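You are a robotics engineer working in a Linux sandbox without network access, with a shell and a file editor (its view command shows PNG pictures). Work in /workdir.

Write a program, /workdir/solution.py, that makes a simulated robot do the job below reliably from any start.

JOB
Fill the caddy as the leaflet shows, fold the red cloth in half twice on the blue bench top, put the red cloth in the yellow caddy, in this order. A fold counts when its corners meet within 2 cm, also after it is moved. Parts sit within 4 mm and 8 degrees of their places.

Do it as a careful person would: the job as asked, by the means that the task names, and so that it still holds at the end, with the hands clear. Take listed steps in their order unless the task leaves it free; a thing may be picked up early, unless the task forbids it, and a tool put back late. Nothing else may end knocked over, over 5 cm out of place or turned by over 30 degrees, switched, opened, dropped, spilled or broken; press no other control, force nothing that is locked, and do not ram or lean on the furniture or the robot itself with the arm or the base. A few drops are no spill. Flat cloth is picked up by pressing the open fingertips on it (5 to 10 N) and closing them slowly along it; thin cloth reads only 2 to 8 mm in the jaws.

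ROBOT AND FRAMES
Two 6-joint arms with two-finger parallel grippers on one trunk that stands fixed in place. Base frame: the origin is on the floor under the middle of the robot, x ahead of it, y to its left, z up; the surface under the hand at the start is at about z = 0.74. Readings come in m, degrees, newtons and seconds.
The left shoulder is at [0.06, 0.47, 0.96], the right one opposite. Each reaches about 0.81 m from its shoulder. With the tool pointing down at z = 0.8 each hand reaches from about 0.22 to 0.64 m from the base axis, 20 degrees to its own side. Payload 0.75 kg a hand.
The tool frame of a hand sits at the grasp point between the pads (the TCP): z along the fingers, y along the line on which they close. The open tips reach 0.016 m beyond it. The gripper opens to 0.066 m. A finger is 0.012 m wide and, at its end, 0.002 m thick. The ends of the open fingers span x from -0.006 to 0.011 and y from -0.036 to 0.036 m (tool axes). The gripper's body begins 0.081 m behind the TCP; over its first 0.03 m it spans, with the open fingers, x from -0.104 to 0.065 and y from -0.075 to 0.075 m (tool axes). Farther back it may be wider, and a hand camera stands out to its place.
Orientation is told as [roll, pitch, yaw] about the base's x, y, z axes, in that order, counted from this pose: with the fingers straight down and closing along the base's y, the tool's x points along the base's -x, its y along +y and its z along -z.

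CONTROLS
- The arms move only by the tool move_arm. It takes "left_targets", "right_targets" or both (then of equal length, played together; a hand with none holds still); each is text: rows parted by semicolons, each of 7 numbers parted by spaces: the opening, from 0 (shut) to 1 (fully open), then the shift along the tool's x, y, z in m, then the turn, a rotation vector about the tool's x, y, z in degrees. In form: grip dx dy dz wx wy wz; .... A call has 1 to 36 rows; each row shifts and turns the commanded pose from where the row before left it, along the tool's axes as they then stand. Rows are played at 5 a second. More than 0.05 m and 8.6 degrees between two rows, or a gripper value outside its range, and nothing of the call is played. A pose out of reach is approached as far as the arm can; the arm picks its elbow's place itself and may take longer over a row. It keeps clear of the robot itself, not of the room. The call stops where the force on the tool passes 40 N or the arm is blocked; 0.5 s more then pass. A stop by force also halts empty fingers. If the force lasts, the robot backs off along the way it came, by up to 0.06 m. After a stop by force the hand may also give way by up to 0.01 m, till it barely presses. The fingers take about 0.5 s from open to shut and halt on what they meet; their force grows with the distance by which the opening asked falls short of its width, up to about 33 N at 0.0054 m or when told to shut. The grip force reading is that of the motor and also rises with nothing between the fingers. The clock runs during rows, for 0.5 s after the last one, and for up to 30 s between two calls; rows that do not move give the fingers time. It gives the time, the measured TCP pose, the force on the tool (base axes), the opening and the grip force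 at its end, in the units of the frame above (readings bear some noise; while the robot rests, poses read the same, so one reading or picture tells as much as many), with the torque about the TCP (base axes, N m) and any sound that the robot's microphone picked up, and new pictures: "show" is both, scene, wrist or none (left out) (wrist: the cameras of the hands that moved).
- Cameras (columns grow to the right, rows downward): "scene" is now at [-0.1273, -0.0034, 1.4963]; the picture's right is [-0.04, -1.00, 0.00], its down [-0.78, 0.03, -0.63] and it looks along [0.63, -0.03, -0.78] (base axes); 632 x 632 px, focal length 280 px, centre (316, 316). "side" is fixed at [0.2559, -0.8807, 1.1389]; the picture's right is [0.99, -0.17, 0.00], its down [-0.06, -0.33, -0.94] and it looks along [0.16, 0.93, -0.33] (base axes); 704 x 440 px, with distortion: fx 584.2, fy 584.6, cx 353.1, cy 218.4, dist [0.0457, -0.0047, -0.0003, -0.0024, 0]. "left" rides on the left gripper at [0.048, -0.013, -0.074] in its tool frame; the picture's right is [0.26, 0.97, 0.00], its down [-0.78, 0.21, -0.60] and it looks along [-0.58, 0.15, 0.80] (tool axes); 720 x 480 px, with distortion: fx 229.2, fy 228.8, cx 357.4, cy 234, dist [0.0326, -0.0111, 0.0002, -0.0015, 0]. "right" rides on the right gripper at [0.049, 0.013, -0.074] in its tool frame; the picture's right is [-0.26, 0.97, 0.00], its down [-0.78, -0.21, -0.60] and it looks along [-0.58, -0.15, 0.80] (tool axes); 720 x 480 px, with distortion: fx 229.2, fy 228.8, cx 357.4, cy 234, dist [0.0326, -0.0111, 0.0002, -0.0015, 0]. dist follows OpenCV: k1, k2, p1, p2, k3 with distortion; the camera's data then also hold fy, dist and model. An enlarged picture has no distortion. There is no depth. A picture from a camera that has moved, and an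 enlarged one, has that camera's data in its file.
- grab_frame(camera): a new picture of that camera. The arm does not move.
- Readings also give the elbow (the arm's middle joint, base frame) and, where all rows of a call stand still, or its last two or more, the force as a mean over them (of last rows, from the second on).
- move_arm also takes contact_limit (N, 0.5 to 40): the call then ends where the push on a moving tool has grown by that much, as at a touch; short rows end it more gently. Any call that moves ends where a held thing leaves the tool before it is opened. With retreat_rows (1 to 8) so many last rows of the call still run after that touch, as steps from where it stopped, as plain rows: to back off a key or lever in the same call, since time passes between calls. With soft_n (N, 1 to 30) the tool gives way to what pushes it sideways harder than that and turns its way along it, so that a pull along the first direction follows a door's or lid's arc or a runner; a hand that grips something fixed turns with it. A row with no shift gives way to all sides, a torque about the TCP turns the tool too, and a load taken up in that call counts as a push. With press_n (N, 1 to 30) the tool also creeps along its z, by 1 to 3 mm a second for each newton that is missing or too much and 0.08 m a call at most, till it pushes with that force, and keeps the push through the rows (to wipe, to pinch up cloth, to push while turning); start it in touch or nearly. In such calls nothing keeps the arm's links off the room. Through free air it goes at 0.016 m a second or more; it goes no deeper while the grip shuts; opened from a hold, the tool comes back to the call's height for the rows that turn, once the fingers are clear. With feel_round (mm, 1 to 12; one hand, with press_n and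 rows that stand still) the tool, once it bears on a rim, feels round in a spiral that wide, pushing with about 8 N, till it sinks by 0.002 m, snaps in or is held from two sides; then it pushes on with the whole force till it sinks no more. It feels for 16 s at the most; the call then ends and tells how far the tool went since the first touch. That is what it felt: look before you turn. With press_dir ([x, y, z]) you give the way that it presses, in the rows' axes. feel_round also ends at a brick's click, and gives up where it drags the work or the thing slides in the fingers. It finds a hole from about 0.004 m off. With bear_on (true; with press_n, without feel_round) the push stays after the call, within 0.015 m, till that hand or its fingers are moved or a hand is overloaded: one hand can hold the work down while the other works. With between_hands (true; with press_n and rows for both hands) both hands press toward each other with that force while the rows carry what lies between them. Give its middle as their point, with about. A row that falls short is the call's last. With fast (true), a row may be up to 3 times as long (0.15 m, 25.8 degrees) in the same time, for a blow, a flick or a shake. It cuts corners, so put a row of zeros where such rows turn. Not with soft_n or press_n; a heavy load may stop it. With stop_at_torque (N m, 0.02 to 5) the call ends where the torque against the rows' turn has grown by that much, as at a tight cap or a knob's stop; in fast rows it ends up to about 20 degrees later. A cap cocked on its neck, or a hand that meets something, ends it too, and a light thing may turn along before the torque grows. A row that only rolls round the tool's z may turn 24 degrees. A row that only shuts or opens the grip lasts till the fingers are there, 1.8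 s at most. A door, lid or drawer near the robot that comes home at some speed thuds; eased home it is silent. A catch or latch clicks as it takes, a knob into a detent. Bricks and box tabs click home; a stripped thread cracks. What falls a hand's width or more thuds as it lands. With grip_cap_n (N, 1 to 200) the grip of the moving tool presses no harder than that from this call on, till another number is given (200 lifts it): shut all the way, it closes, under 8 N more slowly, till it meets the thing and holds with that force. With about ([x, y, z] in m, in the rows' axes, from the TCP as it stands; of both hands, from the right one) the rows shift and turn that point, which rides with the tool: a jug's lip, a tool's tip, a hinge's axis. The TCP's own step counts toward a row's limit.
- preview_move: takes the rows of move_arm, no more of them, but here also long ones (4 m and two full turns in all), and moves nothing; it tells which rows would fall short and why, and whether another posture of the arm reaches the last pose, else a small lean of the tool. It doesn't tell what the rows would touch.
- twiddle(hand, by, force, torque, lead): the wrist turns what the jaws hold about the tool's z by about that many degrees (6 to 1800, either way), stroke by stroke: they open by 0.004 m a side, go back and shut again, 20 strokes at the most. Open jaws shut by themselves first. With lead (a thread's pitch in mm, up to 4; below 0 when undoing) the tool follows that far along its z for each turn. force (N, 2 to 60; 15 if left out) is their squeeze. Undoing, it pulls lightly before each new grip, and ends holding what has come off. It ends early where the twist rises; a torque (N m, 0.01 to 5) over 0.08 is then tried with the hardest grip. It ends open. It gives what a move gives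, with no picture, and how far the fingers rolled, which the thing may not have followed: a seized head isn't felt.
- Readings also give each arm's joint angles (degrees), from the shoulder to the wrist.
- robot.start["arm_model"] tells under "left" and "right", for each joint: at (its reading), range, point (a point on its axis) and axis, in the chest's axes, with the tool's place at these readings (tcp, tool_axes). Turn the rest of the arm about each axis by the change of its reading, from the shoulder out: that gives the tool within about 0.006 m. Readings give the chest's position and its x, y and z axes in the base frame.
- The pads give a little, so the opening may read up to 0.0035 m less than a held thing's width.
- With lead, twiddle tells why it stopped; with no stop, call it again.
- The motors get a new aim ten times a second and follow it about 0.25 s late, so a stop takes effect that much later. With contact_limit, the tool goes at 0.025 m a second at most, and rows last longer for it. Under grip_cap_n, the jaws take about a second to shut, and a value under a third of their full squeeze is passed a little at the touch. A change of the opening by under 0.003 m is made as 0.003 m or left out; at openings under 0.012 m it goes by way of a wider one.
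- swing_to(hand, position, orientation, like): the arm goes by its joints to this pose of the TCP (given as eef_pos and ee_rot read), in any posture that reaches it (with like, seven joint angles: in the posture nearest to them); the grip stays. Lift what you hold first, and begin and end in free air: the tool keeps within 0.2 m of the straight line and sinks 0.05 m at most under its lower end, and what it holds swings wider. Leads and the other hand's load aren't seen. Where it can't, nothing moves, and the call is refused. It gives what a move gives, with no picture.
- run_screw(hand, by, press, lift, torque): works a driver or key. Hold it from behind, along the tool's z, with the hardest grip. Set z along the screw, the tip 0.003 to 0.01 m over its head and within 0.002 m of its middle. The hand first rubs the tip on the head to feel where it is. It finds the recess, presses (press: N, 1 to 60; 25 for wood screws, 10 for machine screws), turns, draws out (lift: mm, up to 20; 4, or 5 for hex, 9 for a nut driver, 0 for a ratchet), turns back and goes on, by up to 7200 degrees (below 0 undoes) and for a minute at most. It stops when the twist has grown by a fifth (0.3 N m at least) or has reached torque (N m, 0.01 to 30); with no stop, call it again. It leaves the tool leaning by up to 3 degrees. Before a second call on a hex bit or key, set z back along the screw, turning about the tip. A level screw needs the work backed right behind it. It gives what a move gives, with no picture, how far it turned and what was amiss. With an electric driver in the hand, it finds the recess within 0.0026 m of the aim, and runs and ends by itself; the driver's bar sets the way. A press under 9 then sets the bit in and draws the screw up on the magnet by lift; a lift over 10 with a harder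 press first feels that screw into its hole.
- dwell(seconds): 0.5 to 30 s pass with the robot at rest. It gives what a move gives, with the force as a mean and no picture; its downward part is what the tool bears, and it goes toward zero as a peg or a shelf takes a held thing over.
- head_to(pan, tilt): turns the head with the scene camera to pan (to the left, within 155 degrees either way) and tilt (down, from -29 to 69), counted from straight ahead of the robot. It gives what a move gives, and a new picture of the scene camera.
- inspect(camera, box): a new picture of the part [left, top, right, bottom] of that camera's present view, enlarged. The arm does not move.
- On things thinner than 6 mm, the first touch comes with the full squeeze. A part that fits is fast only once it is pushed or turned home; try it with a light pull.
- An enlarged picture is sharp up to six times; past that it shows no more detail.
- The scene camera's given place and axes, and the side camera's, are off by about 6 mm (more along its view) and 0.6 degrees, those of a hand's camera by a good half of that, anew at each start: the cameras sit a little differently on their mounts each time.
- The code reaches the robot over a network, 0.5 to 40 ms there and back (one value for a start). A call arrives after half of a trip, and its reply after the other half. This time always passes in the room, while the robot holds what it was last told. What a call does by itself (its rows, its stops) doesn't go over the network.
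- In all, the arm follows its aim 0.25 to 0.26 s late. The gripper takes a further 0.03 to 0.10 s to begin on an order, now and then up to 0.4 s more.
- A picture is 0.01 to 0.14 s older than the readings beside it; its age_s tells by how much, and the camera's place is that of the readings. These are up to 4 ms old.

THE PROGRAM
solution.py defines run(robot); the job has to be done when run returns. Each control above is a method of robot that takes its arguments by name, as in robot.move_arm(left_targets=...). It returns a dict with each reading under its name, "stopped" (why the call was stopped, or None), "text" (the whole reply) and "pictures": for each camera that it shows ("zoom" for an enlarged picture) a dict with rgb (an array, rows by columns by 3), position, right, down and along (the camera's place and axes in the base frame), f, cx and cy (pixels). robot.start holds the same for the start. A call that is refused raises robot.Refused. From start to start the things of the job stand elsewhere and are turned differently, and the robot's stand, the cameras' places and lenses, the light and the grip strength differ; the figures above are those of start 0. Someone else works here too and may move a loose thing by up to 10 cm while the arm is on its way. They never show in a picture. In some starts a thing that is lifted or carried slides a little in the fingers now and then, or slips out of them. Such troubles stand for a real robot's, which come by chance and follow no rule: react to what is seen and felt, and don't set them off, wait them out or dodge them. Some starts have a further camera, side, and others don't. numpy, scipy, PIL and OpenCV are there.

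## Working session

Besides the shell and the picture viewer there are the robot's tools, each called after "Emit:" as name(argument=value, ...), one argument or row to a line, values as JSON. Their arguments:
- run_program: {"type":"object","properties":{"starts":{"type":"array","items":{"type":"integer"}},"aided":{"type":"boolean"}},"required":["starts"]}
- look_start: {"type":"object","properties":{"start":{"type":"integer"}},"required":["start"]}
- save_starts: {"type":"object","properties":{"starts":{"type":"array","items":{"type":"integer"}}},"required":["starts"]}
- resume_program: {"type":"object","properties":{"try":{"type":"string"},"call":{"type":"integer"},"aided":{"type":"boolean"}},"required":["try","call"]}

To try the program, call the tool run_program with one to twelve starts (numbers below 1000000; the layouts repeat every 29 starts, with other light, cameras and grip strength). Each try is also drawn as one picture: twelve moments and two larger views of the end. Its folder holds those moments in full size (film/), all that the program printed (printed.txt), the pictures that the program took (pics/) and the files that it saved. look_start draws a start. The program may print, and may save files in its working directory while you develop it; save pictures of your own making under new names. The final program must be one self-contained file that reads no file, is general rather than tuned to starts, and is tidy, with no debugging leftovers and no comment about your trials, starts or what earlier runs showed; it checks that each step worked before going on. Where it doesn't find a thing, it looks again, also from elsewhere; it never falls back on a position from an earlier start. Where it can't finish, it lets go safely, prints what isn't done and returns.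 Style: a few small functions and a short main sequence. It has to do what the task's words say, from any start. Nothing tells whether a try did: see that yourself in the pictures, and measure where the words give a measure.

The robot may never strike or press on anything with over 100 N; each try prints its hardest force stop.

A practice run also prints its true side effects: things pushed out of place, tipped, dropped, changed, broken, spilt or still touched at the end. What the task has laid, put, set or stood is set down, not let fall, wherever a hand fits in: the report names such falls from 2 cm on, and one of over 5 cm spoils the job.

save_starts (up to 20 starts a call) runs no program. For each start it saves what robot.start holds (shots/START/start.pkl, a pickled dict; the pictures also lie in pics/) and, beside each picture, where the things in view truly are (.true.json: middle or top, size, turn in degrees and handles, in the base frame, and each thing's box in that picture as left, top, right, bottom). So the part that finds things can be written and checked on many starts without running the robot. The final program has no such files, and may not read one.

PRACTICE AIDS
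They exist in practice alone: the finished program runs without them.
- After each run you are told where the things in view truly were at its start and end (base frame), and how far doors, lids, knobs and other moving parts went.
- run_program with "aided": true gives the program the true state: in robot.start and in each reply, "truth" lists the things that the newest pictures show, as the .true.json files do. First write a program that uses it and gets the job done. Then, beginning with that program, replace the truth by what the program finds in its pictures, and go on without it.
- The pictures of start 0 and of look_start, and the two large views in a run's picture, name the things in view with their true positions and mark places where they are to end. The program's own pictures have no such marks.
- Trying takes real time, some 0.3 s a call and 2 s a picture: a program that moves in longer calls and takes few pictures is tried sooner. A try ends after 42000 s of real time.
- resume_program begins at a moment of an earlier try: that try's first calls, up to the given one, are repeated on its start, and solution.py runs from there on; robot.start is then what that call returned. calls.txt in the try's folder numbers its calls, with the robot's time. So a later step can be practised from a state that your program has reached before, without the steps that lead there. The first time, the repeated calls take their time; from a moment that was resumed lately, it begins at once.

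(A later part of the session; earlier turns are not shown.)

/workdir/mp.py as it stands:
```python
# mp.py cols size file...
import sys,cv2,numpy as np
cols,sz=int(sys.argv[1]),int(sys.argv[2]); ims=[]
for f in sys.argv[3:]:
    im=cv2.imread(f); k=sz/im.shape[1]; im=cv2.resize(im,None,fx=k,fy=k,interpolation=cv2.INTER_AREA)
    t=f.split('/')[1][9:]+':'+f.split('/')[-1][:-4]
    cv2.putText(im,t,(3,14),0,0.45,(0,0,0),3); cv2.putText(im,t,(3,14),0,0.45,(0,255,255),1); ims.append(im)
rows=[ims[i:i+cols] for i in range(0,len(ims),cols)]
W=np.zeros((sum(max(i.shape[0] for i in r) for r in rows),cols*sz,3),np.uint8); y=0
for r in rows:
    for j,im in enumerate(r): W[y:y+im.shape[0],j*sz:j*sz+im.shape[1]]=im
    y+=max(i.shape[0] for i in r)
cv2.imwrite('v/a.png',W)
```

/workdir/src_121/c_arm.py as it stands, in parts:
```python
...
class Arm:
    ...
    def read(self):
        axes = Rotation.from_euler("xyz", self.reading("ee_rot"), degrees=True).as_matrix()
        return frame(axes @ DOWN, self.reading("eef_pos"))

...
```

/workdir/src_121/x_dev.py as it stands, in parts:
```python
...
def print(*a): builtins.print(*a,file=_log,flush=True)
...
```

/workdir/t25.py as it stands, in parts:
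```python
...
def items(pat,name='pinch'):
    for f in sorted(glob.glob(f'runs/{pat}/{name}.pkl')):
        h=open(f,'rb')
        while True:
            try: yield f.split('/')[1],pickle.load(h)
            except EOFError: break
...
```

Emit:
run_program(
  starts=[226,227,228,229,230,231,232,233,234,235,237,238],
  aided=true,
)

```text
start 226: the program ran to its end; ended at 666 s after 563 calls; force stops 0; side effects: none; picture: runs/122_start226/film.png
truly, at the start (base frame, m): red capped bottle middle [0.268, -0.536, 0.782], turned 158.0 degrees; green capped bottle middle [0.476, -0.12, 0.782], turned 154.0 degrees; blue capped bottle middle [0.276, -0.342, 0.782], turned -62.0 degrees; purple capped bottle middle [0.237, -0.421, 0.782], turned -87.0 degrees; small spirit bottle middle [0.385, -0.136, 0.785], turned 146.0 degrees; thermometer case middle [0.615, -0.082, 0.807], turned -71.0 degrees; black labelling marker middle [0.599, -0.037, 0.807], turned -71.0 degrees; red cloth middle [0.385, 0.134, 0.741], its own corners [[0.227, 0.329, 0.741], [0.236, -0.053, 0.742], [0.534, -0.055, 0.741], [0.526, 0.327, 0.741]], 100% lying open; blue bench top top [0.56, 0.005, 0.74], turned -90.0 degrees; yellow caddy top [0.453, -0.36, 0.745], turned 12.0 degrees; yellow caddy middle [0.48, -0.354, 0.757], turned 12.0 degrees; pen stand middle [0.607, -0.06, 0.755], turned -71.0 degrees; leaflet middle [0.773, 0.085, 0.873], turned -90.0 degrees
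truly, at the end (base frame, m): red capped bottle middle [0.598, -0.427, 0.787], turned -166.0 degrees; green capped bottle middle [0.587, -0.381, 0.787], turned 128.0 degrees; blue capped bottle middle [0.576, -0.335, 0.787], turned -79.0 degrees; purple capped bottle middle [0.566, -0.29, 0.787], turned -79.0 degrees; small spirit bottle middle [0.558, -0.255, 0.789], turned 119.0 degrees; thermometer case middle [0.534, -0.23, 0.807], turned -67.0 degrees; black labelling marker middle [0.568, -0.221, 0.807], turned -132.0 degrees; red cloth middle [0.464, -0.363, 0.751], its own corners [[0.371, -0.303, 0.752], [0.368, -0.313, 0.746], [0.367, -0.302, 0.746], [0.372, -0.307, 0.749]], 27% lying open; blue bench top top [0.56, 0.005, 0.74], turned -90.0 degrees; yellow caddy top [0.45, -0.36, 0.745], turned 13.0 degrees
The job is done.

start 227: the program ran to its end; ended at 135 s after 123 calls; force stops 0; side effects: none; picture: runs/122_start227/film.png
truly, at the start (base frame, m): red capped bottle middle [0.28, -0.271, 0.782], turned 38.0 degrees; green capped bottle middle [0.263, -0.107, 0.782], turned -157.0 degrees; blue capped bottle middle [0.361, -0.404, 0.782], turned 89.0 degrees; purple capped bottle middle [0.434, -0.023, 0.782], turned 118.0 degrees; small spirit bottle middle [0.528, -0.03, 0.785], turned 12.0 degrees; thermometer case middle [0.597, 0.017, 0.807], turned -102.0 degrees; black labelling marker middle [0.607, 0.064, 0.807], turned -102.0 degrees; red cloth middle [0.386, 0.219, 0.741], its own corners [[0.214, 0.403, 0.741], [0.25, 0.022, 0.742], [0.548, 0.041, 0.741], [0.513, 0.421, 0.741]], 100% lying open; blue bench top top [0.56, 0.105, 0.74], turned -90.0 degrees; yellow caddy top [0.51, -0.223, 0.745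], turned 166.0 degrees; yellow caddy middle [0.483, -0.216, 0.757], turned 166.0 degrees; pen stand middle [0.602, 0.04, 0.755], turned -102.0 degrees
truly, at the end (base frame, m): red capped bottle middle [0.28, -0.271, 0.782], turned 38.0 degrees; green capped bottle middle [0.238, -0.194, 0.758], turned -79.0 degrees; blue capped bottle middle [0.388, -0.186, 0.787], turned 119.0 degrees; purple capped bottle middle [0.375, -0.232, 0.787], turned 108.0 degrees; small spirit bottle middle [0.528, -0.03, 0.785], turned 12.0 degrees; thermometer case middle [0.597, 0.017, 0.807], turned -102.0 degrees; black labelling marker middle [0.607, 0.064, 0.807], turned -102.0 degrees; red cloth middle [0.386, 0.219, 0.741], its own corners [[0.214, 0.403, 0.741], [0.25, 0.022, 0.742], [0.548, 0.041, 0.741], [0.513, 0.421, 0.741]], 100% lying open; blue bench top top [0.56, 0.105, 0.74], turned -90.0 degrees; yellow caddy top [0.51, -0.223, 0.745], turned 166.0 degrees; blue cool pack middle [0.31, -0.905, 0.748], turned -6.0 degrees
stopped in row 8 (right hand): the held thing left the tool; the commanded pose is now the measured one; trying again
Stopped, because the green isn't seen standing anywhere. Not done: fill the caddy, fold the cloth, put the cloth in the caddy, check it all.

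start 228: the program ran to its end; ended at 706 s after 591 calls; force stops 0; side effects: none; picture: runs/122_start228/film.png
truly, at the start (base frame, m): red capped bottle middle [0.274, -0.332, 0.782], turned -130.0 degrees; green capped bottle middle [0.273, -0.052, 0.782], turned -88.0 degrees; blue capped bottle middle [0.34, -0.419, 0.782], turned 169.0 degrees; purple capped bottle middle [0.272, -0.188, 0.782], turned 21.0 degrees; small spirit bottle middle [0.237, -0.244, 0.785], turned 54.0 degrees; thermometer case middle [0.599, -0.02, 0.807], turned -84.0 degrees; black labelling marker middle [0.595, 0.028, 0.807], turned -84.0 degrees; red cloth middle [0.403, 0.221, 0.741], its own corners [[0.24, 0.412, 0.741], [0.259, 0.03, 0.742], [0.557, 0.036, 0.741], [0.538, 0.417, 0.741]], 100% lying open; blue bench top top [0.56, 0.105, 0.74], turned -90.0 degrees; yellow caddy top [0.455, -0.172, 0.745], turned -90.0 degrees; yellow caddy middle [0.455, -0.2, 0.757], turned -90.0 degrees; pen stand middle [0.597, 0.004, 0.755], turned -84.0 degrees
truly, at the end (base frame, m): red capped bottle middle [0.379, -0.304, 0.787], turned -125.0 degrees; green capped bottle middle [0.426, -0.296, 0.787], turned -111.0 degrees; blue capped bottle middle [0.473, -0.29, 0.787], turned 171.0 degrees; purple capped bottle middle [0.521, -0.282, 0.787], turned 21.0 degrees; small spirit bottle middle [0.557, -0.276, 0.789], turned 70.0 degrees; thermometer case middle [0.584, -0.255, 0.807], turned -113.0 degrees; black labelling marker middle [0.589, -0.29, 0.808], turned -115.0 degrees; red cloth middle [0.455, -0.156, 0.75], its own corners [[0.524, -0.075, 0.752], [0.522, -0.068, 0.746], [0.533, -0.069, 0.746], [0.519, -0.074, 0.749]], 27%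 lying open; blue bench top top [0.56, 0.105, 0.74], turned -90.0 degrees; yellow caddy top [0.459, -0.162, 0.745], turned -82.0 degrees; blue cool pack middle [0.31, -0.905, 0.748], turned -6.0 degrees
The job is done.

start 229: the program ran to its end; ended at 718 s after 586 calls; force stops 0; side effects: none; picture: runs/122_start229/film.png
truly, at the start (base frame, m): red capped bottle middle [0.277, -0.309, 0.782], turned 68.0 degrees; green capped bottle middle [0.304, -0.063, 0.782], turned 6.0 degrees; blue capped bottle middle [0.363, -0.399, 0.782], turned 19.0 degrees; purple capped bottle middle [0.257, -0.128, 0.782], turned -161.0 degrees; small spirit bottle middle [0.481, -0.031, 0.785], turned 89.0 degrees; thermometer case middle [0.607, -0.024, 0.807], turned -87.0 degrees; black labelling marker middle [0.605, 0.024, 0.807], turned -87.0 degrees; red cloth middle [0.414, 0.266, 0.741], its own corners [[0.259, 0.464, 0.741], [0.261, 0.082, 0.742], [0.56, 0.074, 0.741], [0.558, 0.456, 0.741]], 100% lying open; blue bench top top [0.56, 0.105, 0.74], turned -90.0 degrees; yellow caddy top [0.445, -0.22, 0.745], turned 0.0 degrees; yellow caddy middle [0.473, -0.22, 0.757], turned 0.0 degrees; pen stand middle [0.606, 0.0, 0.755], turned -87.0 degrees; leaflet middle [0.75, 0.1, 0.873], turned -89.0 degrees
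truly, at the end (base frame, m): red capped bottle middle [0.556, -0.317, 0.787], turned 50.0 degrees; green capped bottle middle [0.557, -0.269, 0.787], turned -42.0 degrees; blue capped bottle middle [0.558, -0.222, 0.787], turned 42.0 degrees; purple capped bottle middle [0.56, -0.175, 0.787], turned 159.0 degrees; small spirit bottle middle [0.561, -0.138, 0.789], turned 66.0 degrees; thermometer case middle [0.544, -0.108, 0.807], turned -42.0 degrees; black labelling marker middle [0.579, -0.108, 0.807], turned -116.0 degrees; red cloth middle [0.437, -0.215, 0.758], its own corners [[0.354, -0.143, 0.751], [0.354, -0.142, 0.746], [0.354, -0.132, 0.748], [0.357, -0.148, 0.749]], 23% lying open; blue bench top top [0.56, 0.105, 0.74], turned -90.0 degrees; yellow caddy top [0.431, -0.216, 0.745], turned -1.0 degrees; blue cool pack middle [0.31, -0.905, 0.748], turned -6.0 degrees
The job is done.

start 230: the program ran to its end; ended at 758 s after 645 calls; force stops 0; side effects: none; picture: runs/122_start230/film.png
truly, at the start (base frame, m): red capped bottle middle [0.286, -0.228, 0.782], turned -8.0 degrees; green capped bottle middle [0.275, -0.078, 0.782], turned -93.0 degrees; blue capped bottle middle [0.281, -0.354, 0.782], turned 61.0 degrees; purple capped bottle middle [0.536, -0.022, 0.782], turned -164.0 degrees; small spirit bottle middle [0.361, -0.014, 0.785], turned -85.0 degrees; thermometer case middle [0.612, 0.018, 0.807], turned -93.0 degrees; black labelling marker middle [0.615, 0.066, 0.807], turned -93.0 degrees; red cloth middle [0.413, 0.227, 0.741], its own corners [[0.25, 0.419, 0.741], [0.268, 0.037, 0.742], [0.566, 0.041, 0.741], [0.549, 0.423, 0.741]], 100% lying open; blue bench top top [0.56, 0.105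, 0.74], turned -90.0 degrees; yellow caddy top [0.515, -0.244, 0.745], turned 166.0 degrees; yellow caddy middle [0.488, -0.237, 0.757], turned 166.0 degrees; pen stand middle [0.613, 0.042, 0.755], turned -93.0 degrees
truly, at the end (base frame, m): red capped bottle middle [0.432, -0.1, 0.787], turned -21.0 degrees; green capped bottle middle [0.416, -0.144, 0.787], turned -108.0 degrees; blue capped bottle middle [0.399, -0.188, 0.787], turned 71.0 degrees; purple capped bottle middle [0.383, -0.232, 0.787], turned 180.0 degrees; small spirit bottle middle [0.37, -0.266, 0.789], turned -122.0 degrees; thermometer case middle [0.376, -0.302, 0.807], turned -161.0 degrees; black labelling marker middle [0.343, -0.289, 0.808], turned -145.0 degrees; red cloth middle [0.514, -0.243, 0.754], its own corners [[0.563, -0.338, 0.751], [0.555, -0.342, 0.746], [0.555, -0.349, 0.747], [0.563, -0.335, 0.75]], 26% lying open; blue bench top top [0.56, 0.105, 0.74], turned -90.0 degrees; yellow caddy top [0.518, -0.237, 0.745], turned 160.0 degrees; blue cool pack middle [0.31, -0.905, 0.748], turned -6.0 degrees
The job is done.

start 231: the program ran to its end; ended at 639 s after 560 calls; force stops 0; side effects: none; picture: runs/122_start231/film.png
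truly, at the start (base frame, m): red capped bottle middle [0.336, -0.406, 0.782], turned -97.0 degrees; green capped bottle middle [0.446, -0.541, 0.782], turned -136.0 degrees; blue capped bottle middle [0.352, -0.308, 0.782], turned -153.0 degrees; purple capped bottle middle [0.453, -0.121, 0.782], turned -34.0 degrees; small spirit bottle middle [0.337, -0.247, 0.785], turned 89.0 degrees; thermometer case middle [0.589, -0.17, 0.807], turned -99.0 degrees; black labelling marker middle [0.596, -0.122, 0.807], turned -99.0 degrees; red cloth middle [0.419, 0.154, 0.741], its own corners [[0.247, 0.337, 0.741], [0.284, -0.044, 0.742], [0.582, -0.024, 0.741], [0.545, 0.356, 0.741]], 100% lying open; blue bench top top [0.56, 0.005, 0.74], turned -90.0 degrees; yellow caddy top [0.593, -0.339, 0.745], turned -178.0 degrees; yellow caddy middle [0.565, -0.34, 0.757], turned -178.0 degrees; pen stand middle [0.593, -0.146, 0.755], turned -99.0 degrees; leaflet middle [0.758, 0.078, 0.873], turned -88.0 degrees
truly, at the end (base frame, m): red capped bottle middle [0.472, -0.233, 0.787], turned -80.0 degrees; green capped bottle middle [0.47, -0.28, 0.787], turned -111.0 degrees; blue capped bottle middle [0.468, -0.328, 0.787], turned -164.0 degrees; purple capped bottle middle [0.468, -0.375, 0.787], turned -68.0 degrees; small spirit bottle middle [0.467, -0.413, 0.789], turned 45.0 degrees; thermometer case middle [0.483, -0.443, 0.807], turned -125.0 degrees; black labelling marker middle [0.449, -0.442, 0.808], turned -125.0 degrees; red cloth middle [0.602, -0.337, 0.752], its own corners [[0.68, -0.414, 0.753], [0.683, -0.408, 0.746], [0.683, -0.419, 0.746], [0.681, -0.415, 0.75]], 27% lying open; blue bench top top [0.56, 0.005, 0.74], turned -90.0 degrees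; yellow caddy top [0.596, -0.336, 0.745], turned 179.0 degrees
The job is done.

start 232: the program ran to its end; ended at 724 s after 630 calls; force stops 0; side effects: none; picture: runs/122_start232/film.png
truly, at the start (base frame, m): red capped bottle middle [0.466, -0.406, 0.782], turned 95.0 degrees; green capped bottle middle [0.276, -0.023, 0.782], turned 20.0 degrees; blue capped bottle middle [0.278, -0.134, 0.782], turned -75.0 degrees; purple capped bottle middle [0.255, -0.233, 0.782], turned -173.0 degrees; small spirit bottle middle [0.432, -0.023, 0.785], turned -126.0 degrees; thermometer case middle [0.602, 0.0, 0.807], turned -98.0 degrees; black labelling marker middle [0.609, 0.048, 0.807], turned -98.0 degrees; red cloth middle [0.384, 0.258, 0.741], its own corners [[0.206, 0.435, 0.741], [0.256, 0.056, 0.742], [0.553, 0.086, 0.741], [0.503, 0.464, 0.741]], 100% lying open; blue bench top top [0.56, 0.105, 0.74], turned -90.0 degrees; yellow caddy top [0.455, -0.172, 0.745], turned -90.0 degrees; yellow caddy middle [0.455, -0.2, 0.757], turned -90.0 degrees; pen stand middle [0.606, 0.024, 0.755], turned -98.0 degrees
truly, at the end (base frame, m): red capped bottle middle [0.38, -0.295, 0.787], turned 123.0 degrees; green capped bottle middle [0.426, -0.287, 0.787], turned 2.0 degrees; blue capped bottle middle [0.472, -0.279, 0.787], turned -114.0 degrees; purple capped bottle middle [0.518, -0.271, 0.787], turned 168.0 degrees; small spirit bottle middle [0.555, -0.265, 0.789], turned -108.0 degrees; thermometer case middle [0.582, -0.241, 0.807], turned 180.0 degrees; black labelling marker middle [0.588, -0.276, 0.807], turned -137.0 degrees; red cloth middle [0.449, -0.15, 0.752], its own corners [[0.517, -0.064, 0.751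], [0.514, -0.061, 0.746], [0.524, -0.062, 0.746], [0.512, -0.067, 0.75]], 27% lying open; blue bench top top [0.56, 0.105, 0.74], turned -90.0 degrees; yellow caddy top [0.455, -0.152, 0.745], turned -80.0 degrees; blue cool pack middle [0.31, -0.905, 0.748], turned -6.0 degrees
The job is done.

start 233: the program ran to its end; ended at 850 s after 688 calls; force stops 0; side effects: none; picture: runs/122_start233/film.png
truly, at the start (base frame, m): red capped bottle middle [0.308, -0.314, 0.782], turned -110.0 degrees; green capped bottle middle [0.263, -0.097, 0.782], turned -115.0 degrees; blue capped bottle middle [0.271, -0.213, 0.782], turned -103.0 degrees; purple capped bottle middle [0.295, -0.425, 0.782], turned 11.0 degrees; small spirit bottle middle [0.258, -0.034, 0.785], turned 154.0 degrees; thermometer case middle [0.597, 0.004, 0.807], turned -104.0 degrees; black labelling marker middle [0.609, 0.05, 0.807], turned -104.0 degrees; red cloth middle [0.398, 0.266, 0.741], its own corners [[0.214, 0.437, 0.741], [0.277, 0.059, 0.742], [0.573, 0.1, 0.741], [0.51, 0.477, 0.741]], 100% lying open; blue bench top top [0.56, 0.105, 0.74], turned -90.0 degrees; yellow caddy top [0.537, -0.219, 0.745], turned -163.0 degrees; yellow caddy middle [0.51, -0.227, 0.757], turned -163.0 degrees; pen stand middle [0.603, 0.027, 0.755], turned -104.0 degrees
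truly, at the end (base frame, m): red capped bottle middle [0.394, -0.157, 0.787], turned -108.0 degrees; green capped bottle middle [0.407, -0.202, 0.787], turned -137.0 degrees; blue capped bottle middle [0.418, -0.248, 0.787], turned -123.0 degrees; purple capped bottle middle [0.43, -0.293, 0.787], turned 17.0 degrees; small spirit bottle middle [0.442, -0.329, 0.789], turned 102.0 degrees; thermometer case middle [0.466, -0.354, 0.807], turned -126.0 degrees; black labelling marker middle [0.432, -0.363, 0.807], turned -156.0 degrees; red cloth middle [0.535, -0.224, 0.753], its own corners [[0.632, -0.275, 0.751], [0.633, -0.259, 0.746], [0.635, -0.272, 0.748], [0.63, -0.269, 0.749]], 25% lying open; blue bench top top [0.56, 0.105, 0.74], turned -90.0 degrees; yellow caddy top [0.543, -0.219, 0.745], turned -164.0 degrees; blue cool pack middle [0.31, -0.905, 0.748], turned -6.0 degrees
The job is done.

start 234: the program ran to its end; ended at 819 s after 664 calls; force stops 0; side effects: none; picture: runs/122_start234/film.png
truly, at the start (base frame, m): red capped bottle middle [0.282, -0.304, 0.782], turned -56.0 degrees; green capped bottle middle [0.397, -0.052, 0.782], turned 5.0 degrees; blue capped bottle middle [0.317, -0.368, 0.782], turned 23.0 degrees; purple capped bottle middle [0.464, -0.014, 0.782], turned 4.0 degrees; small spirit bottle middle [0.246, -0.028, 0.785], turned -48.0 degrees; thermometer case middle [0.563, -0.085, 0.807], turned -83.0 degrees; black labelling marker middle [0.558, -0.037, 0.807], turned -83.0 degrees; red cloth middle [0.399, 0.239, 0.741], its own corners [[0.24, 0.434, 0.741], [0.25, 0.052, 0.742], [0.549, 0.05, 0.741], [0.539, 0.432, 0.741]], 100% lying open; blue bench top top [0.56, 0.105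, 0.74], turned -90.0 degrees; yellow caddy top [0.516, -0.311, 0.745], turned 104.0 degrees; yellow caddy middle [0.509, -0.284, 0.757], turned 104.0 degrees; pen stand middle [0.561, -0.061, 0.755], turned -83.0 degrees
truly, at the end (base frame, m): red capped bottle middle [0.606, -0.193, 0.787], turned -108.0 degrees; green capped bottle middle [0.558, -0.198, 0.787], turned 41.0 degrees; blue capped bottle middle [0.512, -0.203, 0.787], turned 75.0 degrees; purple capped bottle middle [0.465, -0.208, 0.787], turned -14.0 degrees; small spirit bottle middle [0.428, -0.212, 0.789], turned -50.0 degrees; thermometer case middle [0.399, -0.233, 0.807], turned -94.0 degrees; black labelling marker middle [0.395, -0.199, 0.807], turned -92.0 degrees; red cloth middle [0.52, -0.326, 0.754], its own corners [[0.455, -0.417, 0.751], [0.471, -0.416, 0.746], [0.459, -0.416, 0.746], [0.461, -0.415, 0.749]], 25% lying open; blue bench top top [0.56, 0.105, 0.74], turned -90.0 degrees; yellow caddy top [0.521, -0.331, 0.745], turned 96.0 degrees; blue cool pack middle [0.31, -0.905, 0.748], turned -6.0 degrees
the spirit doesn't go into its hole; trying again
The job is done.

start 235: the program ran to its end; ended at 769 s after 628 calls; force stops 0; side effects: none; picture: runs/122_start235/film.png
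truly, at the start (base frame, m): red capped bottle middle [0.372, -0.017, 0.782], turned 168.0 degrees; green capped bottle middle [0.303, -0.345, 0.782], turned -119.0 degrees; blue capped bottle middle [0.289, -0.28, 0.782], turned -164.0 degrees; purple capped bottle middle [0.263, -0.203, 0.782], turned 40.0 degrees; small spirit bottle middle [0.327, -0.192, 0.785], turned 102.0 degrees; thermometer case middle [0.637, 0.043, 0.807], turned -56.0 degrees; black labelling marker middle [0.61, 0.083, 0.807], turned -56.0 degrees; red cloth middle [0.385, 0.236, 0.741], its own corners [[0.221, 0.427, 0.741], [0.241, 0.045, 0.742], [0.539, 0.051, 0.741], [0.52, 0.432, 0.741]], 100% lying open; blue bench top top [0.56, 0.105, 0.74], turned -90.0 degrees; yellow caddy top [0.55, -0.272, 0.745], turned 125.0 degrees; yellow caddy middle [0.534, -0.249, 0.757], turned 125.0 degrees; pen stand middle [0.624, 0.063, 0.755], turned -56.0 degrees
truly, at the end (base frame, m): red capped bottle middle [0.583, -0.123, 0.787], turned 62.0 degrees; green capped bottle middle [0.542, -0.146, 0.787], turned -149.0 degrees; blue capped bottle middle [0.5, -0.169, 0.787], turned 143.0 degrees; purple capped bottle middle [0.459, -0.19, 0.787], turned 19.0 degrees; small spirit bottle middle [0.426, -0.208, 0.789], turned 91.0 degrees; thermometer case middle [0.409, -0.239, 0.807], turned -95.0 degrees; black labelling marker middle [0.392, -0.208, 0.808], turned -99.0 degrees; red cloth middle [0.552, -0.277, 0.752], its own corners [[0.524, -0.379, 0.752], [0.532, -0.383, 0.746], [0.52, -0.389, 0.746], [0.526, -0.385, 0.75]], 28% lying open; blue bench top top [0.56, 0.105, 0.74], turned -90.0 degrees; yellow caddy top [0.558, -0.282, 0.745], turned 119.0 degrees; blue cool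 pack middle [0.31, -0.905, 0.748], turned -6.0 degrees
The job is done.

start 237: the program ran to its end; ended at 634 s after 543 calls; force stops 0; side effects: none; picture: runs/122_start237/film.png
truly, at the start (base frame, m): red capped bottle middle [0.425, -0.064, 0.782], turned -15.0 degrees; green capped bottle middle [0.255, -0.274, 0.782], turned 129.0 degrees; blue capped bottle middle [0.324, -0.402, 0.782], turned 24.0 degrees; purple capped bottle middle [0.341, -0.031, 0.782], turned 10.0 degrees; small spirit bottle middle [0.258, -0.141, 0.785], turned -146.0 degrees; thermometer case middle [0.545, -0.059, 0.807], turned -55.0 degrees; black labelling marker middle [0.518, -0.02, 0.807], turned -55.0 degrees; red cloth middle [0.401, 0.272, 0.741], its own corners [[0.262, 0.482, 0.741], [0.234, 0.1, 0.742], [0.531, 0.069, 0.741], [0.559, 0.45, 0.741]], 100% lying open; blue bench top top [0.56, 0.105, 0.74], turned -90.0 degrees; yellow caddy top [0.507, -0.285, 0.745], turned 81.0 degrees; yellow caddy middle [0.511, -0.257, 0.757], turned 81.0 degrees; pen stand middle [0.531, -0.039, 0.755], turned -55.0 degrees
truly, at the end (base frame, m): red capped bottle middle [0.651, -0.18, 0.787], turned -9.0 degrees; green capped bottle middle [0.607, -0.166, 0.787], turned 122.0 degrees; blue capped bottle middle [0.561, -0.153, 0.787], turned 66.0 degrees; purple capped bottle middle [0.516, -0.139, 0.787], turned -20.0 degrees; small spirit bottle middle [0.482, -0.129, 0.789], turned -176.0 degrees; thermometer case middle [0.448, -0.137, 0.807], turned -72.0 degrees; black labelling marker middle [0.458, -0.104, 0.807], turned -72.0 degrees; red cloth middle [0.528, -0.273, 0.755], its own corners [[0.43, -0.322, 0.751], [0.435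, -0.328, 0.746], [0.425, -0.325, 0.747], [0.435, -0.325, 0.749]], 25% lying open; blue bench top top [0.56, 0.105, 0.74], turned -90.0 degrees; yellow caddy top [0.52, -0.275, 0.745], turned 73.0 degrees; blue cool pack middle [0.31, -0.905, 0.748], turned -6.0 degrees
The job is done.

start 238: the program ran to its end; ended at 746 s after 649 calls; force stops 0; side effects: none; picture: runs/122_start238/film.png
truly, at the start (base frame, m): red capped bottle middle [0.347, -0.332, 0.782], turned 48.0 degrees; green capped bottle middle [0.399, -0.254, 0.782], turned -22.0 degrees; blue capped bottle middle [0.354, -0.482, 0.782], turned -89.0 degrees; purple capped bottle middle [0.318, -0.593, 0.782], turned -29.0 degrees; small spirit bottle middle [0.311, -0.209, 0.785], turned -120.0 degrees; thermometer case middle [0.661, -0.174, 0.807], turned -106.0 degrees; black labelling marker middle [0.674, -0.128, 0.807], turned -106.0 degrees; red cloth middle [0.455, 0.02, 0.741], its own corners [[0.285, 0.205, 0.741], [0.318, -0.176, 0.742], [0.616, -0.159, 0.741], [0.583, 0.221, 0.741]], 100% lying open; blue bench top top [0.61, -0.095, 0.74], turned -90.0 degrees; yellow caddy top [0.574, -0.519, 0.745], turned 119.0 degrees; yellow caddy middle [0.56, -0.494, 0.757], turned 119.0 degrees; pen stand middle [0.667, -0.151, 0.755], turned -106.0 degrees
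truly, at the end (base frame, m): red capped bottle middle [0.631, -0.436, 0.768], turned 63.0 degrees; green capped bottle middle [0.528, -0.459, 0.762], turned 119.0 degrees; blue capped bottle middle [0.526, -0.405, 0.787], turned -101.0 degrees; purple capped bottle middle [0.483, -0.428, 0.787], turned -12.0 degrees; small spirit bottle middle [0.45, -0.444, 0.789], turned 170.0 degrees; thermometer case middle [0.431, -0.473, 0.807], turned -118.0 degrees; black labelling marker middle [0.415, -0.442, 0.807], turned -119.0 degrees; red cloth middle [0.591, -0.538, 0.751], its own corners [[0.529, -0.635, 0.751], [0.543, -0.627, 0.746], [0.519, -0.628, 0.746], [0.534, -0.63, 0.75]], 27% lying open; blue bench top top [0.61, -0.095, 0.74], turned -90.0 degrees; yellow caddy top [0.578, -0.523, 0.745], turned 116.0 degrees
Stopped, because not seen in the caddy: green, red. Not done: check it all.
```

View /workdir/runs/122_start238/film.png

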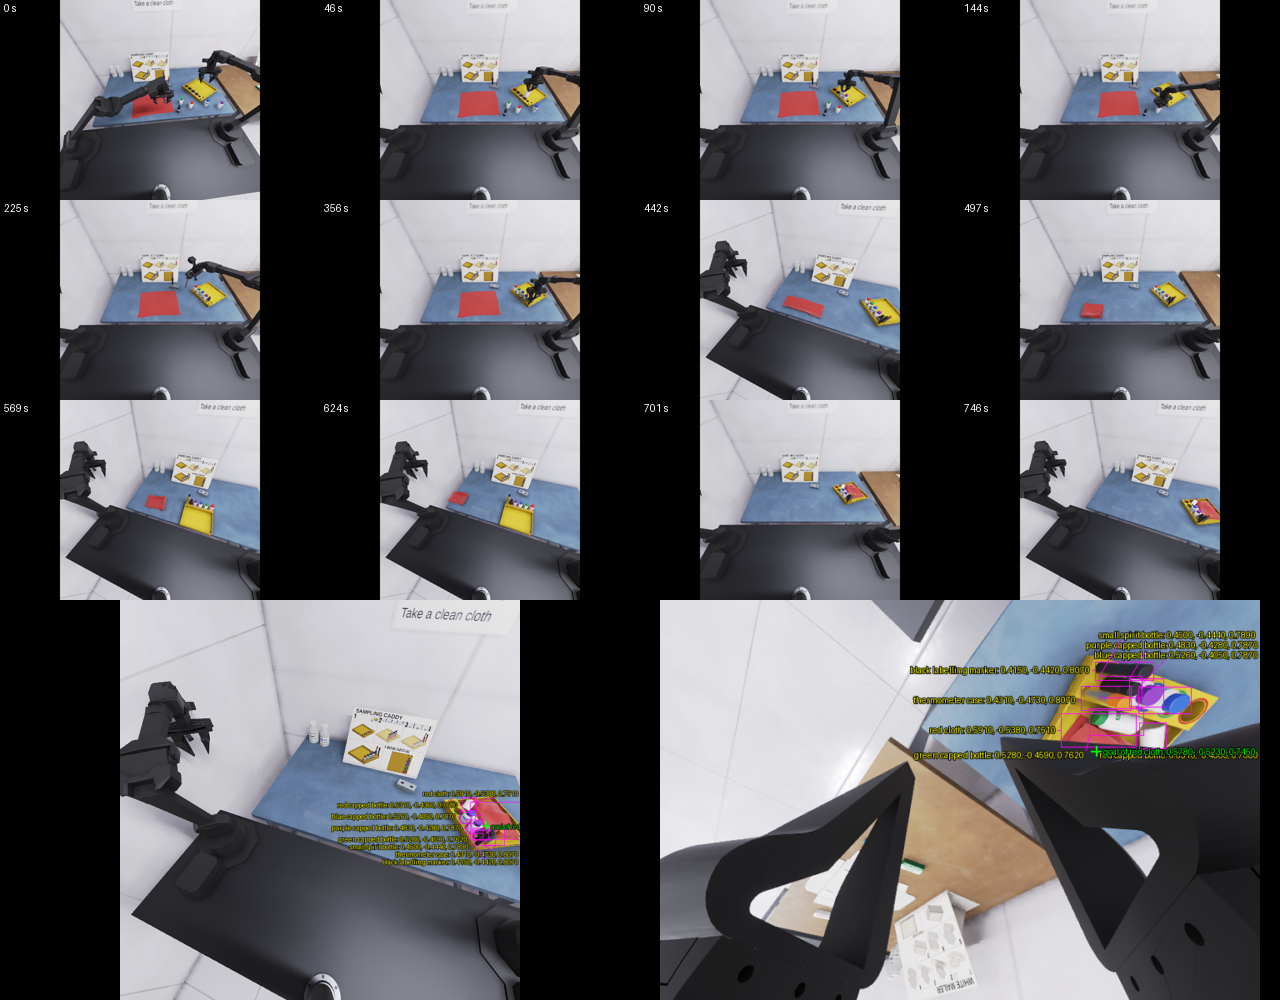

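```bash
cd /workdir && ls runs/122_start238 runs/122_start238/film; ls runs/122_start238/pics | wc -l; ls runs/122_start238/pics | tail -60; tail -80 runs/122_start238/calls.txt | cut -c1-150
```

```text
runs/122_start238:
calls.txt
film
film.png
pics
printed.txt
solution.py

runs/122_start238/film:
00_0s.png
01_46s.png
02_90s.png
03_144s.png
04_225s.png
05_356s.png
06_442s.png
07_497s.png
08_569s.png
09_624s.png
10_701s.png
11_746s.png
332
616_zoom.json
616_zoom.png
625_scene.json
625_scene.png
626_zoom.json
626_zoom.png
632_scene.json
632_scene.png
633_zoom.json
633_zoom.png
636_scene.json
636_scene.png
637_zoom.json
637_zoom.png
640_right.json
640_right.png
653_scene.json
653_scene.png
654_zoom.json
654_zoom.png
657_right.json
657_right.png
666_scene.json
666_scene.png
667_zoom.json
667_zoom.png
668_zoom.json
668_zoom.png
669_zoom.json
669_zoom.png
670_zoom.json
670_zoom.png
672_zoom.json
672_zoom.png
673_zoom.json
673_zoom.png
676_zoom.json
676_zoom.png
677_zoom.json
677_zoom.png
679_zoom.json
679_zoom.png
681_zoom.json
681_zoom.png
682_zoom.json
682_zoom.png
685_zoom.json
685_zoom.png
686_zoom.json
686_zoom.png
688_zoom.json
688_zoom.png
689_zoom.json
689_zoom.png
690_zoom.json
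690_zoom.png
691_scene.json
691_scene.png
692_zoom.json
692_zoom.png
570 627.2 s move_arm
571 628.2 s move_arm
572 628.2 s inspect
573 629.4 s move_arm
574 631.3 s move_arm
575 632.7 s move_arm
576 633.4 s move_arm
577 634.2 s move_arm
578 636.3 s move_arm
579 637.2 s move_arm
580 641.4 s move_arm
581 642.7 s head_to
582 642.7 s inspect
583 648.0 s move_arm
584 652.5 s move_arm
585 654.2 s move_arm
586 657.3 s move_arm
587 660.2 s swing_to
588 661.5 s head_to
589 661.5 s inspect
590 662.5 s move_arm
591 663.4 s move_arm
592 664.7 s head_to
593 664.7 s inspect
594 667.8 s swing_to
595 668.7 s move_arm
596 668.8 s grab_frame
597 670.2 s move_arm
598 670.9 s move_arm
599 672.3 s move_arm
600 674.1 s move_arm
601 681.9 s move_arm
602 689.6 s move_arm
603 693.2 s move_arm
604 694.8 s move_arm
605 695.9 s move_arm
606 698.3 s move_arm
607 700.9 s swing_to
608 701.9 s head_to
609 702.0 s inspect
610 705.8 s swing_to
611 706.5 s move_arm
612 706.5 s grab_frame
613 708.0 s move_arm
614 708.8 s move_arm
615 710.1 s move_arm
616 711.9 s move_arm
617 714.8 s move_arm
618 716.0 s move_arm
619 718.3 s move_arm
620 720.1 s swing_to
621 721.2 s head_to
622 721.2 s inspect
623 723.3 s inspect
624 723.5 s inspect
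625 723.8 s inspect
626 725.2 s swing_to
627 725.2 s inspect
628 725.3 s inspect
629 726.7 s swing_to
630 729.5 s swing_to
631 729.5 s inspect
632 729.6 s inspect
633 732.5 s swing_to
634 732.6 s inspect
635 734.1 s swing_to
636 734.1 s inspect
637 734.2 s inspect
638 735.7 s swing_to
639 738.4 s swing_to
640 738.4 s inspect
641 738.5 s inspect
642 741.5 s swing_to
643 741.5 s inspect
644 741.8 s inspect
645 742.1 s inspect
646 743.5 s head_to
647 743.6 s inspect
648 744.4 s move_arm
649 746.1 s move_arm
```

```bash
cd /workdir && P=runs/122_start238/pics; python3 mp.py 3 520 $P/633_zoom.png $P/637_zoom.png $P/640_right.png $P/653_scene.png $P/654_zoom.png $P/657_right.png
```

```text
(no output)
```

View /workdir/v/a.png

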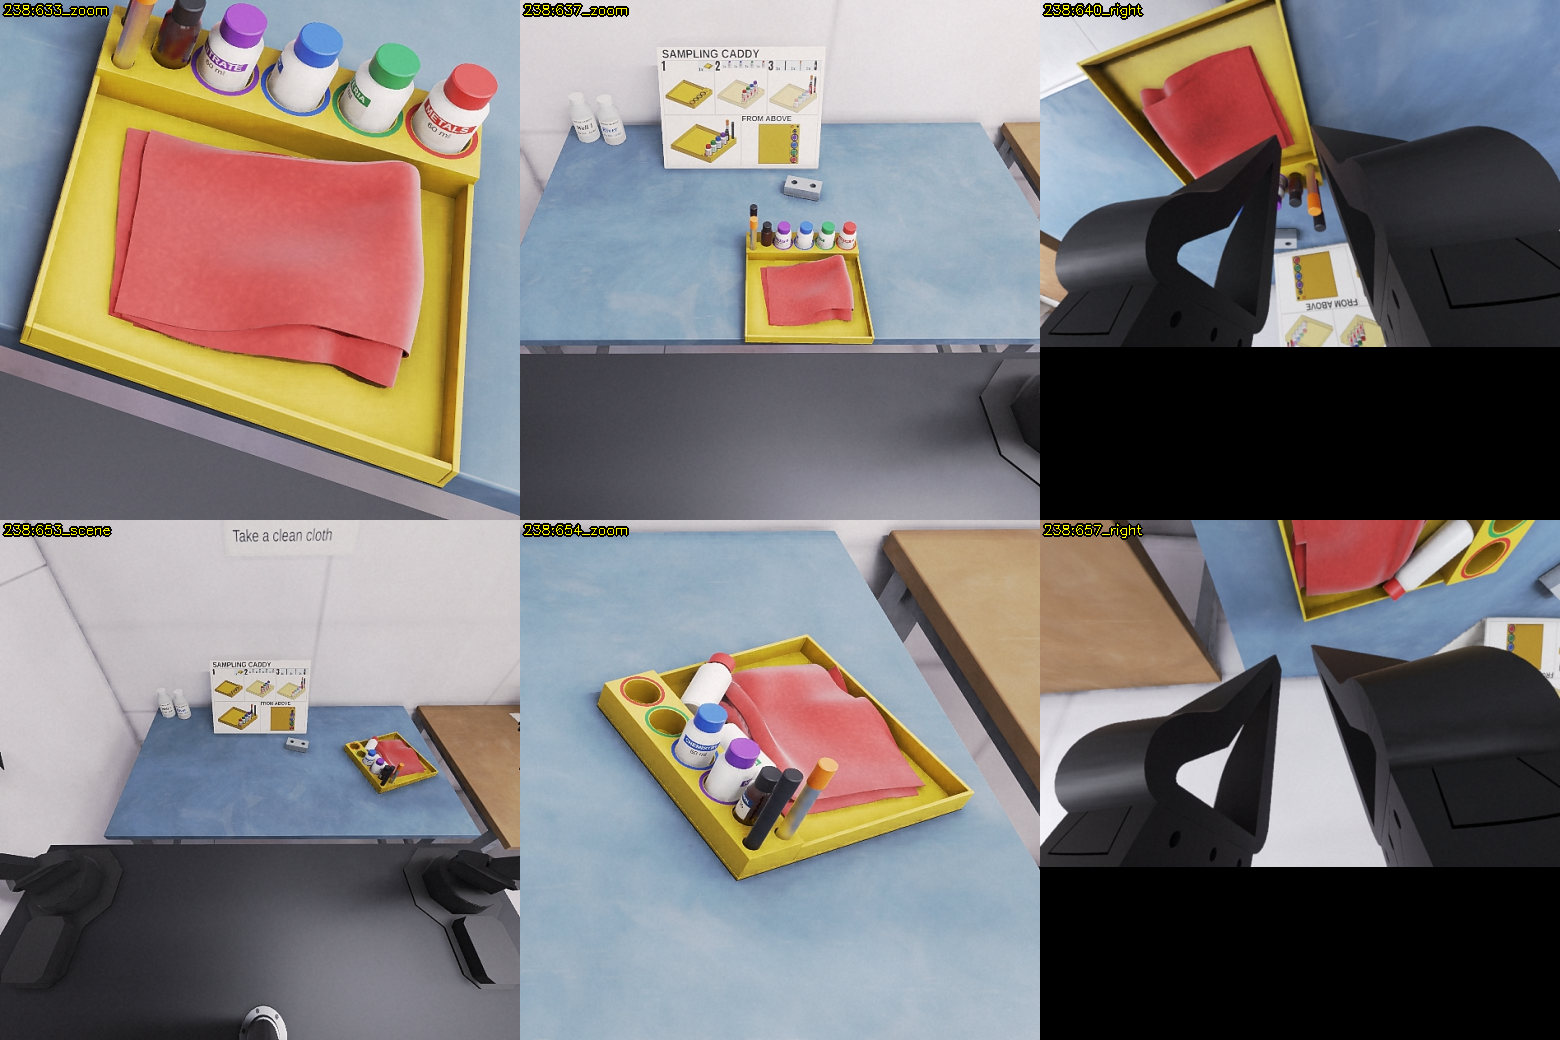

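```bash
cd /workdir && cp solution.py final_122.py && cat > solution.py <<'E'
def run(robot):
    s=robot.start
    print({k:v for k,v in s.items() if k.startswith('right') or k in('stopped','time_s')}); print(s.get('text','')[:300])
    r=robot.inspect(camera='scene',box=[250,130,632,430])
    print([ (t.get('name'),t.get('middle'),t.get('tilt')) for t in r['truth']] if isinstance(r['truth'],list) else r['truth'])
    robot.grab_frame(camera='right')
    open('/workdir/nonexistent').read()
E
```

```text
(no output)
```

Emit:
resume_program(
  try="122_start238",
  call=604,
  aided=true,
)

```text
start 238: the program crashed; ended at 687 s after 2 calls; force stops 0; side effects: caddy is still touched; picture: runs/123_start238/film.png
truly, at the start (base frame, m): red capped bottle middle [0.347, -0.332, 0.782], turned 48.0 degrees; green capped bottle middle [0.399, -0.254, 0.782], turned -22.0 degrees; blue capped bottle middle [0.354, -0.482, 0.782], turned -89.0 degrees; purple capped bottle middle [0.318, -0.593, 0.782], turned -29.0 degrees; small spirit bottle middle [0.311, -0.209, 0.785], turned -120.0 degrees; thermometer case middle [0.661, -0.174, 0.807], turned -106.0 degrees; black labelling marker middle [0.674, -0.128, 0.807], turned -106.0 degrees; red cloth middle [0.455, 0.02, 0.741], its own corners [[0.285, 0.205, 0.741], [0.318, -0.176, 0.742], [0.616, -0.159, 0.741], [0.583, 0.221, 0.741]], 100% lying open; blue bench top top [0.61, -0.095, 0.74], turned -90.0 degrees; yellow caddy top [0.574, -0.519, 0.745], turned 119.0 degrees; yellow caddy middle [0.56, -0.494, 0.757], turned 119.0 degrees; pen stand middle [0.667, -0.151, 0.755], turned -106.0 degrees
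truly, at the end (base frame, m): red capped bottle middle [0.639, -0.39, 0.788], turned 8.0 degrees; green capped bottle middle [0.594, -0.405, 0.788], turned -56.0 degrees; blue capped bottle middle [0.549, -0.42, 0.788], turned -97.0 degrees; purple capped bottle middle [0.503, -0.435, 0.788], turned -3.0 degrees; small spirit bottle middle [0.468, -0.447, 0.79], turned -168.0 degrees; thermometer case middle [0.446, -0.474, 0.808], turned -134.0 degrees; black labelling marker middle [0.434, -0.441, 0.808], turned -131.0 degrees; red cloth middle [0.601, -0.529, 0.755], its own corners [[0.549, -0.623, 0.752], [0.558, -0.618, 0.747], [0.554, -0.636, 0.748], [0.557, -0.635, 0.75]], 28% lying open; blue bench top top [0.61, -0.095, 0.74], turned -90.0 degrees; yellow caddy top [0.585, -0.543, 0.746], turned 109.0 degrees; yellow caddy middle [0.576, -0.516, 0.758], turned 109.0 degrees
{'stopped': None, 'time_s': 687.3, 'right_eef_pos': [0.4718, -0.591, 0.7709], 'right_ee_rot': [-0.4, 2.3, 126.0], 'right_force': [13.4, -4.0, -7.9], 'right_torque': [-0.01, 0.13, -0.78], 'right_finger_gap': 0.0071, 'right_gripper_force': 32.6, 'right_joint angles': [-15.9, 32.1, 0.0, 102.9, -1.6, 42.9, -140.8], 'right_elbow': [0.262, -0.527, 1.183], "right joints allow a turn about the tool's z of": [320.0, -30.0]}
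time_s: 687.3
left_eef_pos: [0.2571, 0.6171, 1.0802]
left_ee_rot: [-3.8, 2.4, 35.1]
left_force: [1.6, 1.8, -0.9]
left_torque: [0.0, -0.06, 0.01]
left_finger_gap: 0.0465
left_gripper_force: 0.0
left_joint angles: [-39.7, -19.6, 0.0, 106.4, 3.6, 95.9, -4.3]
left_elbow: [0.026, 0.4418, 1.2629]
right_ee
[('red capped bottle', None, 0), ('green capped bottle', None, 0), ('blue capped bottle', None, 0), ('purple capped bottle', None, 0), ('small spirit bottle', None, 0), ('thermometer case', None, 0), ('black labelling marker', None, 0), ('red cloth', None, None), ('blue bench top', None, None), ('yellow caddy', None, None), ('yellow caddy', None, 0)]
Traceback (most recent call last):
  File "solution.py", line 7, in run
    open('/workdir/nonexistent').read()
    ~~~~^^^^^^^^^^^^^^^^^^^^^^^^
FileNotFoundError: [Errno 2] No such file or directory: '/workdir/nonexistent'
```

Emit:
resume_program(
  try="122_start238",
  call=606,
  aided=true,
)

```text
start 238: the program crashed; ended at 691 s after 2 calls; force stops 0; side effects: none; picture: runs/124_start238/film.png
truly, at the start (base frame, m): red capped bottle middle [0.347, -0.332, 0.782], turned 48.0 degrees; green capped bottle middle [0.399, -0.254, 0.782], turned -22.0 degrees; blue capped bottle middle [0.354, -0.482, 0.782], turned -89.0 degrees; purple capped bottle middle [0.318, -0.593, 0.782], turned -29.0 degrees; small spirit bottle middle [0.311, -0.209, 0.785], turned -120.0 degrees; thermometer case middle [0.661, -0.174, 0.807], turned -106.0 degrees; black labelling marker middle [0.674, -0.128, 0.807], turned -106.0 degrees; red cloth middle [0.455, 0.02, 0.741], its own corners [[0.285, 0.205, 0.741], [0.318, -0.176, 0.742], [0.616, -0.159, 0.741], [0.583, 0.221, 0.741]], 100%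 lying open; blue bench top top [0.61, -0.095, 0.74], turned -90.0 degrees; yellow caddy top [0.574, -0.519, 0.745], turned 119.0 degrees; yellow caddy middle [0.56, -0.494, 0.757], turned 119.0 degrees; pen stand middle [0.667, -0.151, 0.755], turned -106.0 degrees
truly, at the end (base frame, m): red capped bottle middle [0.639, -0.39, 0.787], turned 8.0 degrees; green capped bottle middle [0.594, -0.405, 0.787], turned -56.0 degrees; blue capped bottle middle [0.548, -0.42, 0.787], turned -97.0 degrees; purple capped bottle middle [0.503, -0.435, 0.787], turned -2.0 degrees; small spirit bottle middle [0.468, -0.448, 0.789], turned -168.0 degrees; thermometer case middle [0.446, -0.474, 0.807], turned -134.0 degrees; black labelling marker middle [0.434, -0.441, 0.807], turned -131.0 degrees; red cloth middle [0.601, -0.529, 0.754], its own corners [[0.549, -0.623, 0.751], [0.558, -0.618, 0.746], [0.554, -0.636, 0.747], [0.557, -0.635, 0.749]], 28% lying open; blue bench top top [0.61, -0.095, 0.74], turned -90.0 degrees; yellow caddy top [0.585, -0.543, 0.745], turned 109.0 degrees; yellow caddy middle [0.576, -0.516, 0.757], turned 109.0 degrees
{'stopped': None, 'time_s': 690.6, 'right_eef_pos': [0.4703, -0.5918, 0.9218], 'right_ee_rot': [0.3, 2.7, 129.0], 'right_force': [-1.0, -0.4, -5.8], 'right_torque': [-0.12, -0.21, -0.04], 'right_finger_gap': 0.0201, 'right_gripper_force': 0.1, 'right_joint angles': [-15.7, 16.4, 0.0, 95.1, -2.0, 66.5, -143.9], 'right_elbow': [0.196, -0.508, 1.231], "right joints allow a turn about the tool's z of": [320.0, -30.0]}
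time_s: 690.6
left_eef_pos: [0.257, 0.6171, 1.0803]
left_ee_rot: [-3.8, 2.3, 35.1]
left_force: [1.4, 1.6, -0.9]
left_torque: [0.0, -0.06, 0.01]
left_finger_gap: 0.0465
left_gripper_force: 0.0
left_joint angles: [-39.7, -19.6, 0.0, 106.4, 3.6, 95.9, -4.3]
left_elbow: [0.026, 0.4408, 1.2629]
right_eef
[('red capped bottle', None, 0), ('green capped bottle', None, 0), ('blue capped bottle', None, 0), ('purple capped bottle', None, 0), ('small spirit bottle', None, 0), ('thermometer case', None, 0), ('black labelling marker', None, 0), ('red cloth', None, None), ('blue bench top', None, None), ('yellow caddy', None, None), ('yellow caddy', None, 0)]
Traceback (most recent call last):
  File "solution.py", line 7, in run
    open('/workdir/nonexistent').read()
    ~~~~^^^^^^^^^^^^^^^^^^^^^^^^
FileNotFoundError: [Errno 2] No such file or directory: '/workdir/nonexistent'
```

Emit:
resume_program(
  try="122_start238",
  call=609,
  aided=true,
)

```text
start 238: the program crashed; ended at 694 s after 2 calls; force stops 0; side effects: none; picture: runs/125_start238/film.png
truly, at the start (base frame, m): red capped bottle middle [0.347, -0.332, 0.782], turned 48.0 degrees; green capped bottle middle [0.399, -0.254, 0.782], turned -22.0 degrees; blue capped bottle middle [0.354, -0.482, 0.782], turned -89.0 degrees; purple capped bottle middle [0.318, -0.593, 0.782], turned -29.0 degrees; small spirit bottle middle [0.311, -0.209, 0.785], turned -120.0 degrees; thermometer case middle [0.661, -0.174, 0.807], turned -106.0 degrees; black labelling marker middle [0.674, -0.128, 0.807], turned -106.0 degrees; red cloth middle [0.455, 0.02, 0.741], its own corners [[0.285, 0.205, 0.741], [0.318, -0.176, 0.742], [0.616, -0.159, 0.741], [0.583, 0.221, 0.741]], 100%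 lying open; blue bench top top [0.61, -0.095, 0.74], turned -90.0 degrees; yellow caddy top [0.574, -0.519, 0.745], turned 119.0 degrees; yellow caddy middle [0.56, -0.494, 0.757], turned 119.0 degrees; pen stand middle [0.667, -0.151, 0.755], turned -106.0 degrees
truly, at the end (base frame, m): red capped bottle middle [0.639, -0.39, 0.787], turned 8.0 degrees; green capped bottle middle [0.594, -0.405, 0.787], turned -56.0 degrees; blue capped bottle middle [0.548, -0.42, 0.787], turned -97.0 degrees; purple capped bottle middle [0.503, -0.435, 0.787], turned -2.0 degrees; small spirit bottle middle [0.468, -0.448, 0.789], turned -168.0 degrees; thermometer case middle [0.446, -0.474, 0.807], turned -134.0 degrees; black labelling marker middle [0.434, -0.441, 0.807], turned -131.0 degrees; red cloth middle [0.601, -0.529, 0.754], its own corners [[0.549, -0.623, 0.751], [0.558, -0.618, 0.746], [0.554, -0.636, 0.747], [0.557, -0.635, 0.749]], 28% lying open; blue bench top top [0.61, -0.095, 0.74], turned -90.0 degrees; yellow caddy top [0.585, -0.543, 0.745], turned 109.0 degrees
{'stopped': None, 'time_s': 694.3, 'right_eef_pos': [0.2526, -0.6145, 1.0749], 'right_ee_rot': [-1.0, -1.3, -34.6], 'right_force': [8.1, -5.2, 5.7], 'right_torque': [-0.15, -0.08, -0.03], 'right_finger_gap': 0.0201, 'right_gripper_force': 0.1, 'right_joint angles': [-36.1, -23.2, 0.0, 110.2, -1.0, 91.7, -1.5], 'right_elbow': [0.009, -0.433, 1.259]}
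3.98 times; it has an f, cx and cy of its own
[('red capped bottle', None, 0), ('green capped bottle', None, 0), ('blue capped bottle', None, 0), ('purple capped bottle', None, 0), ('small spirit bottle', None, 0), ('thermometer case', None, 0), ('black labelling marker', None, 0), ('red cloth', None, None), ('blue bench top', None, None), ('yellow caddy', None, None)]
Traceback (most recent call last):
  File "solution.py", line 7, in run
    open('/workdir/nonexistent').read()
    ~~~~^^^^^^^^^^^^^^^^^^^^^^^^
FileNotFoundError: [Errno 2] No such file or directory: '/workdir/nonexistent'
```

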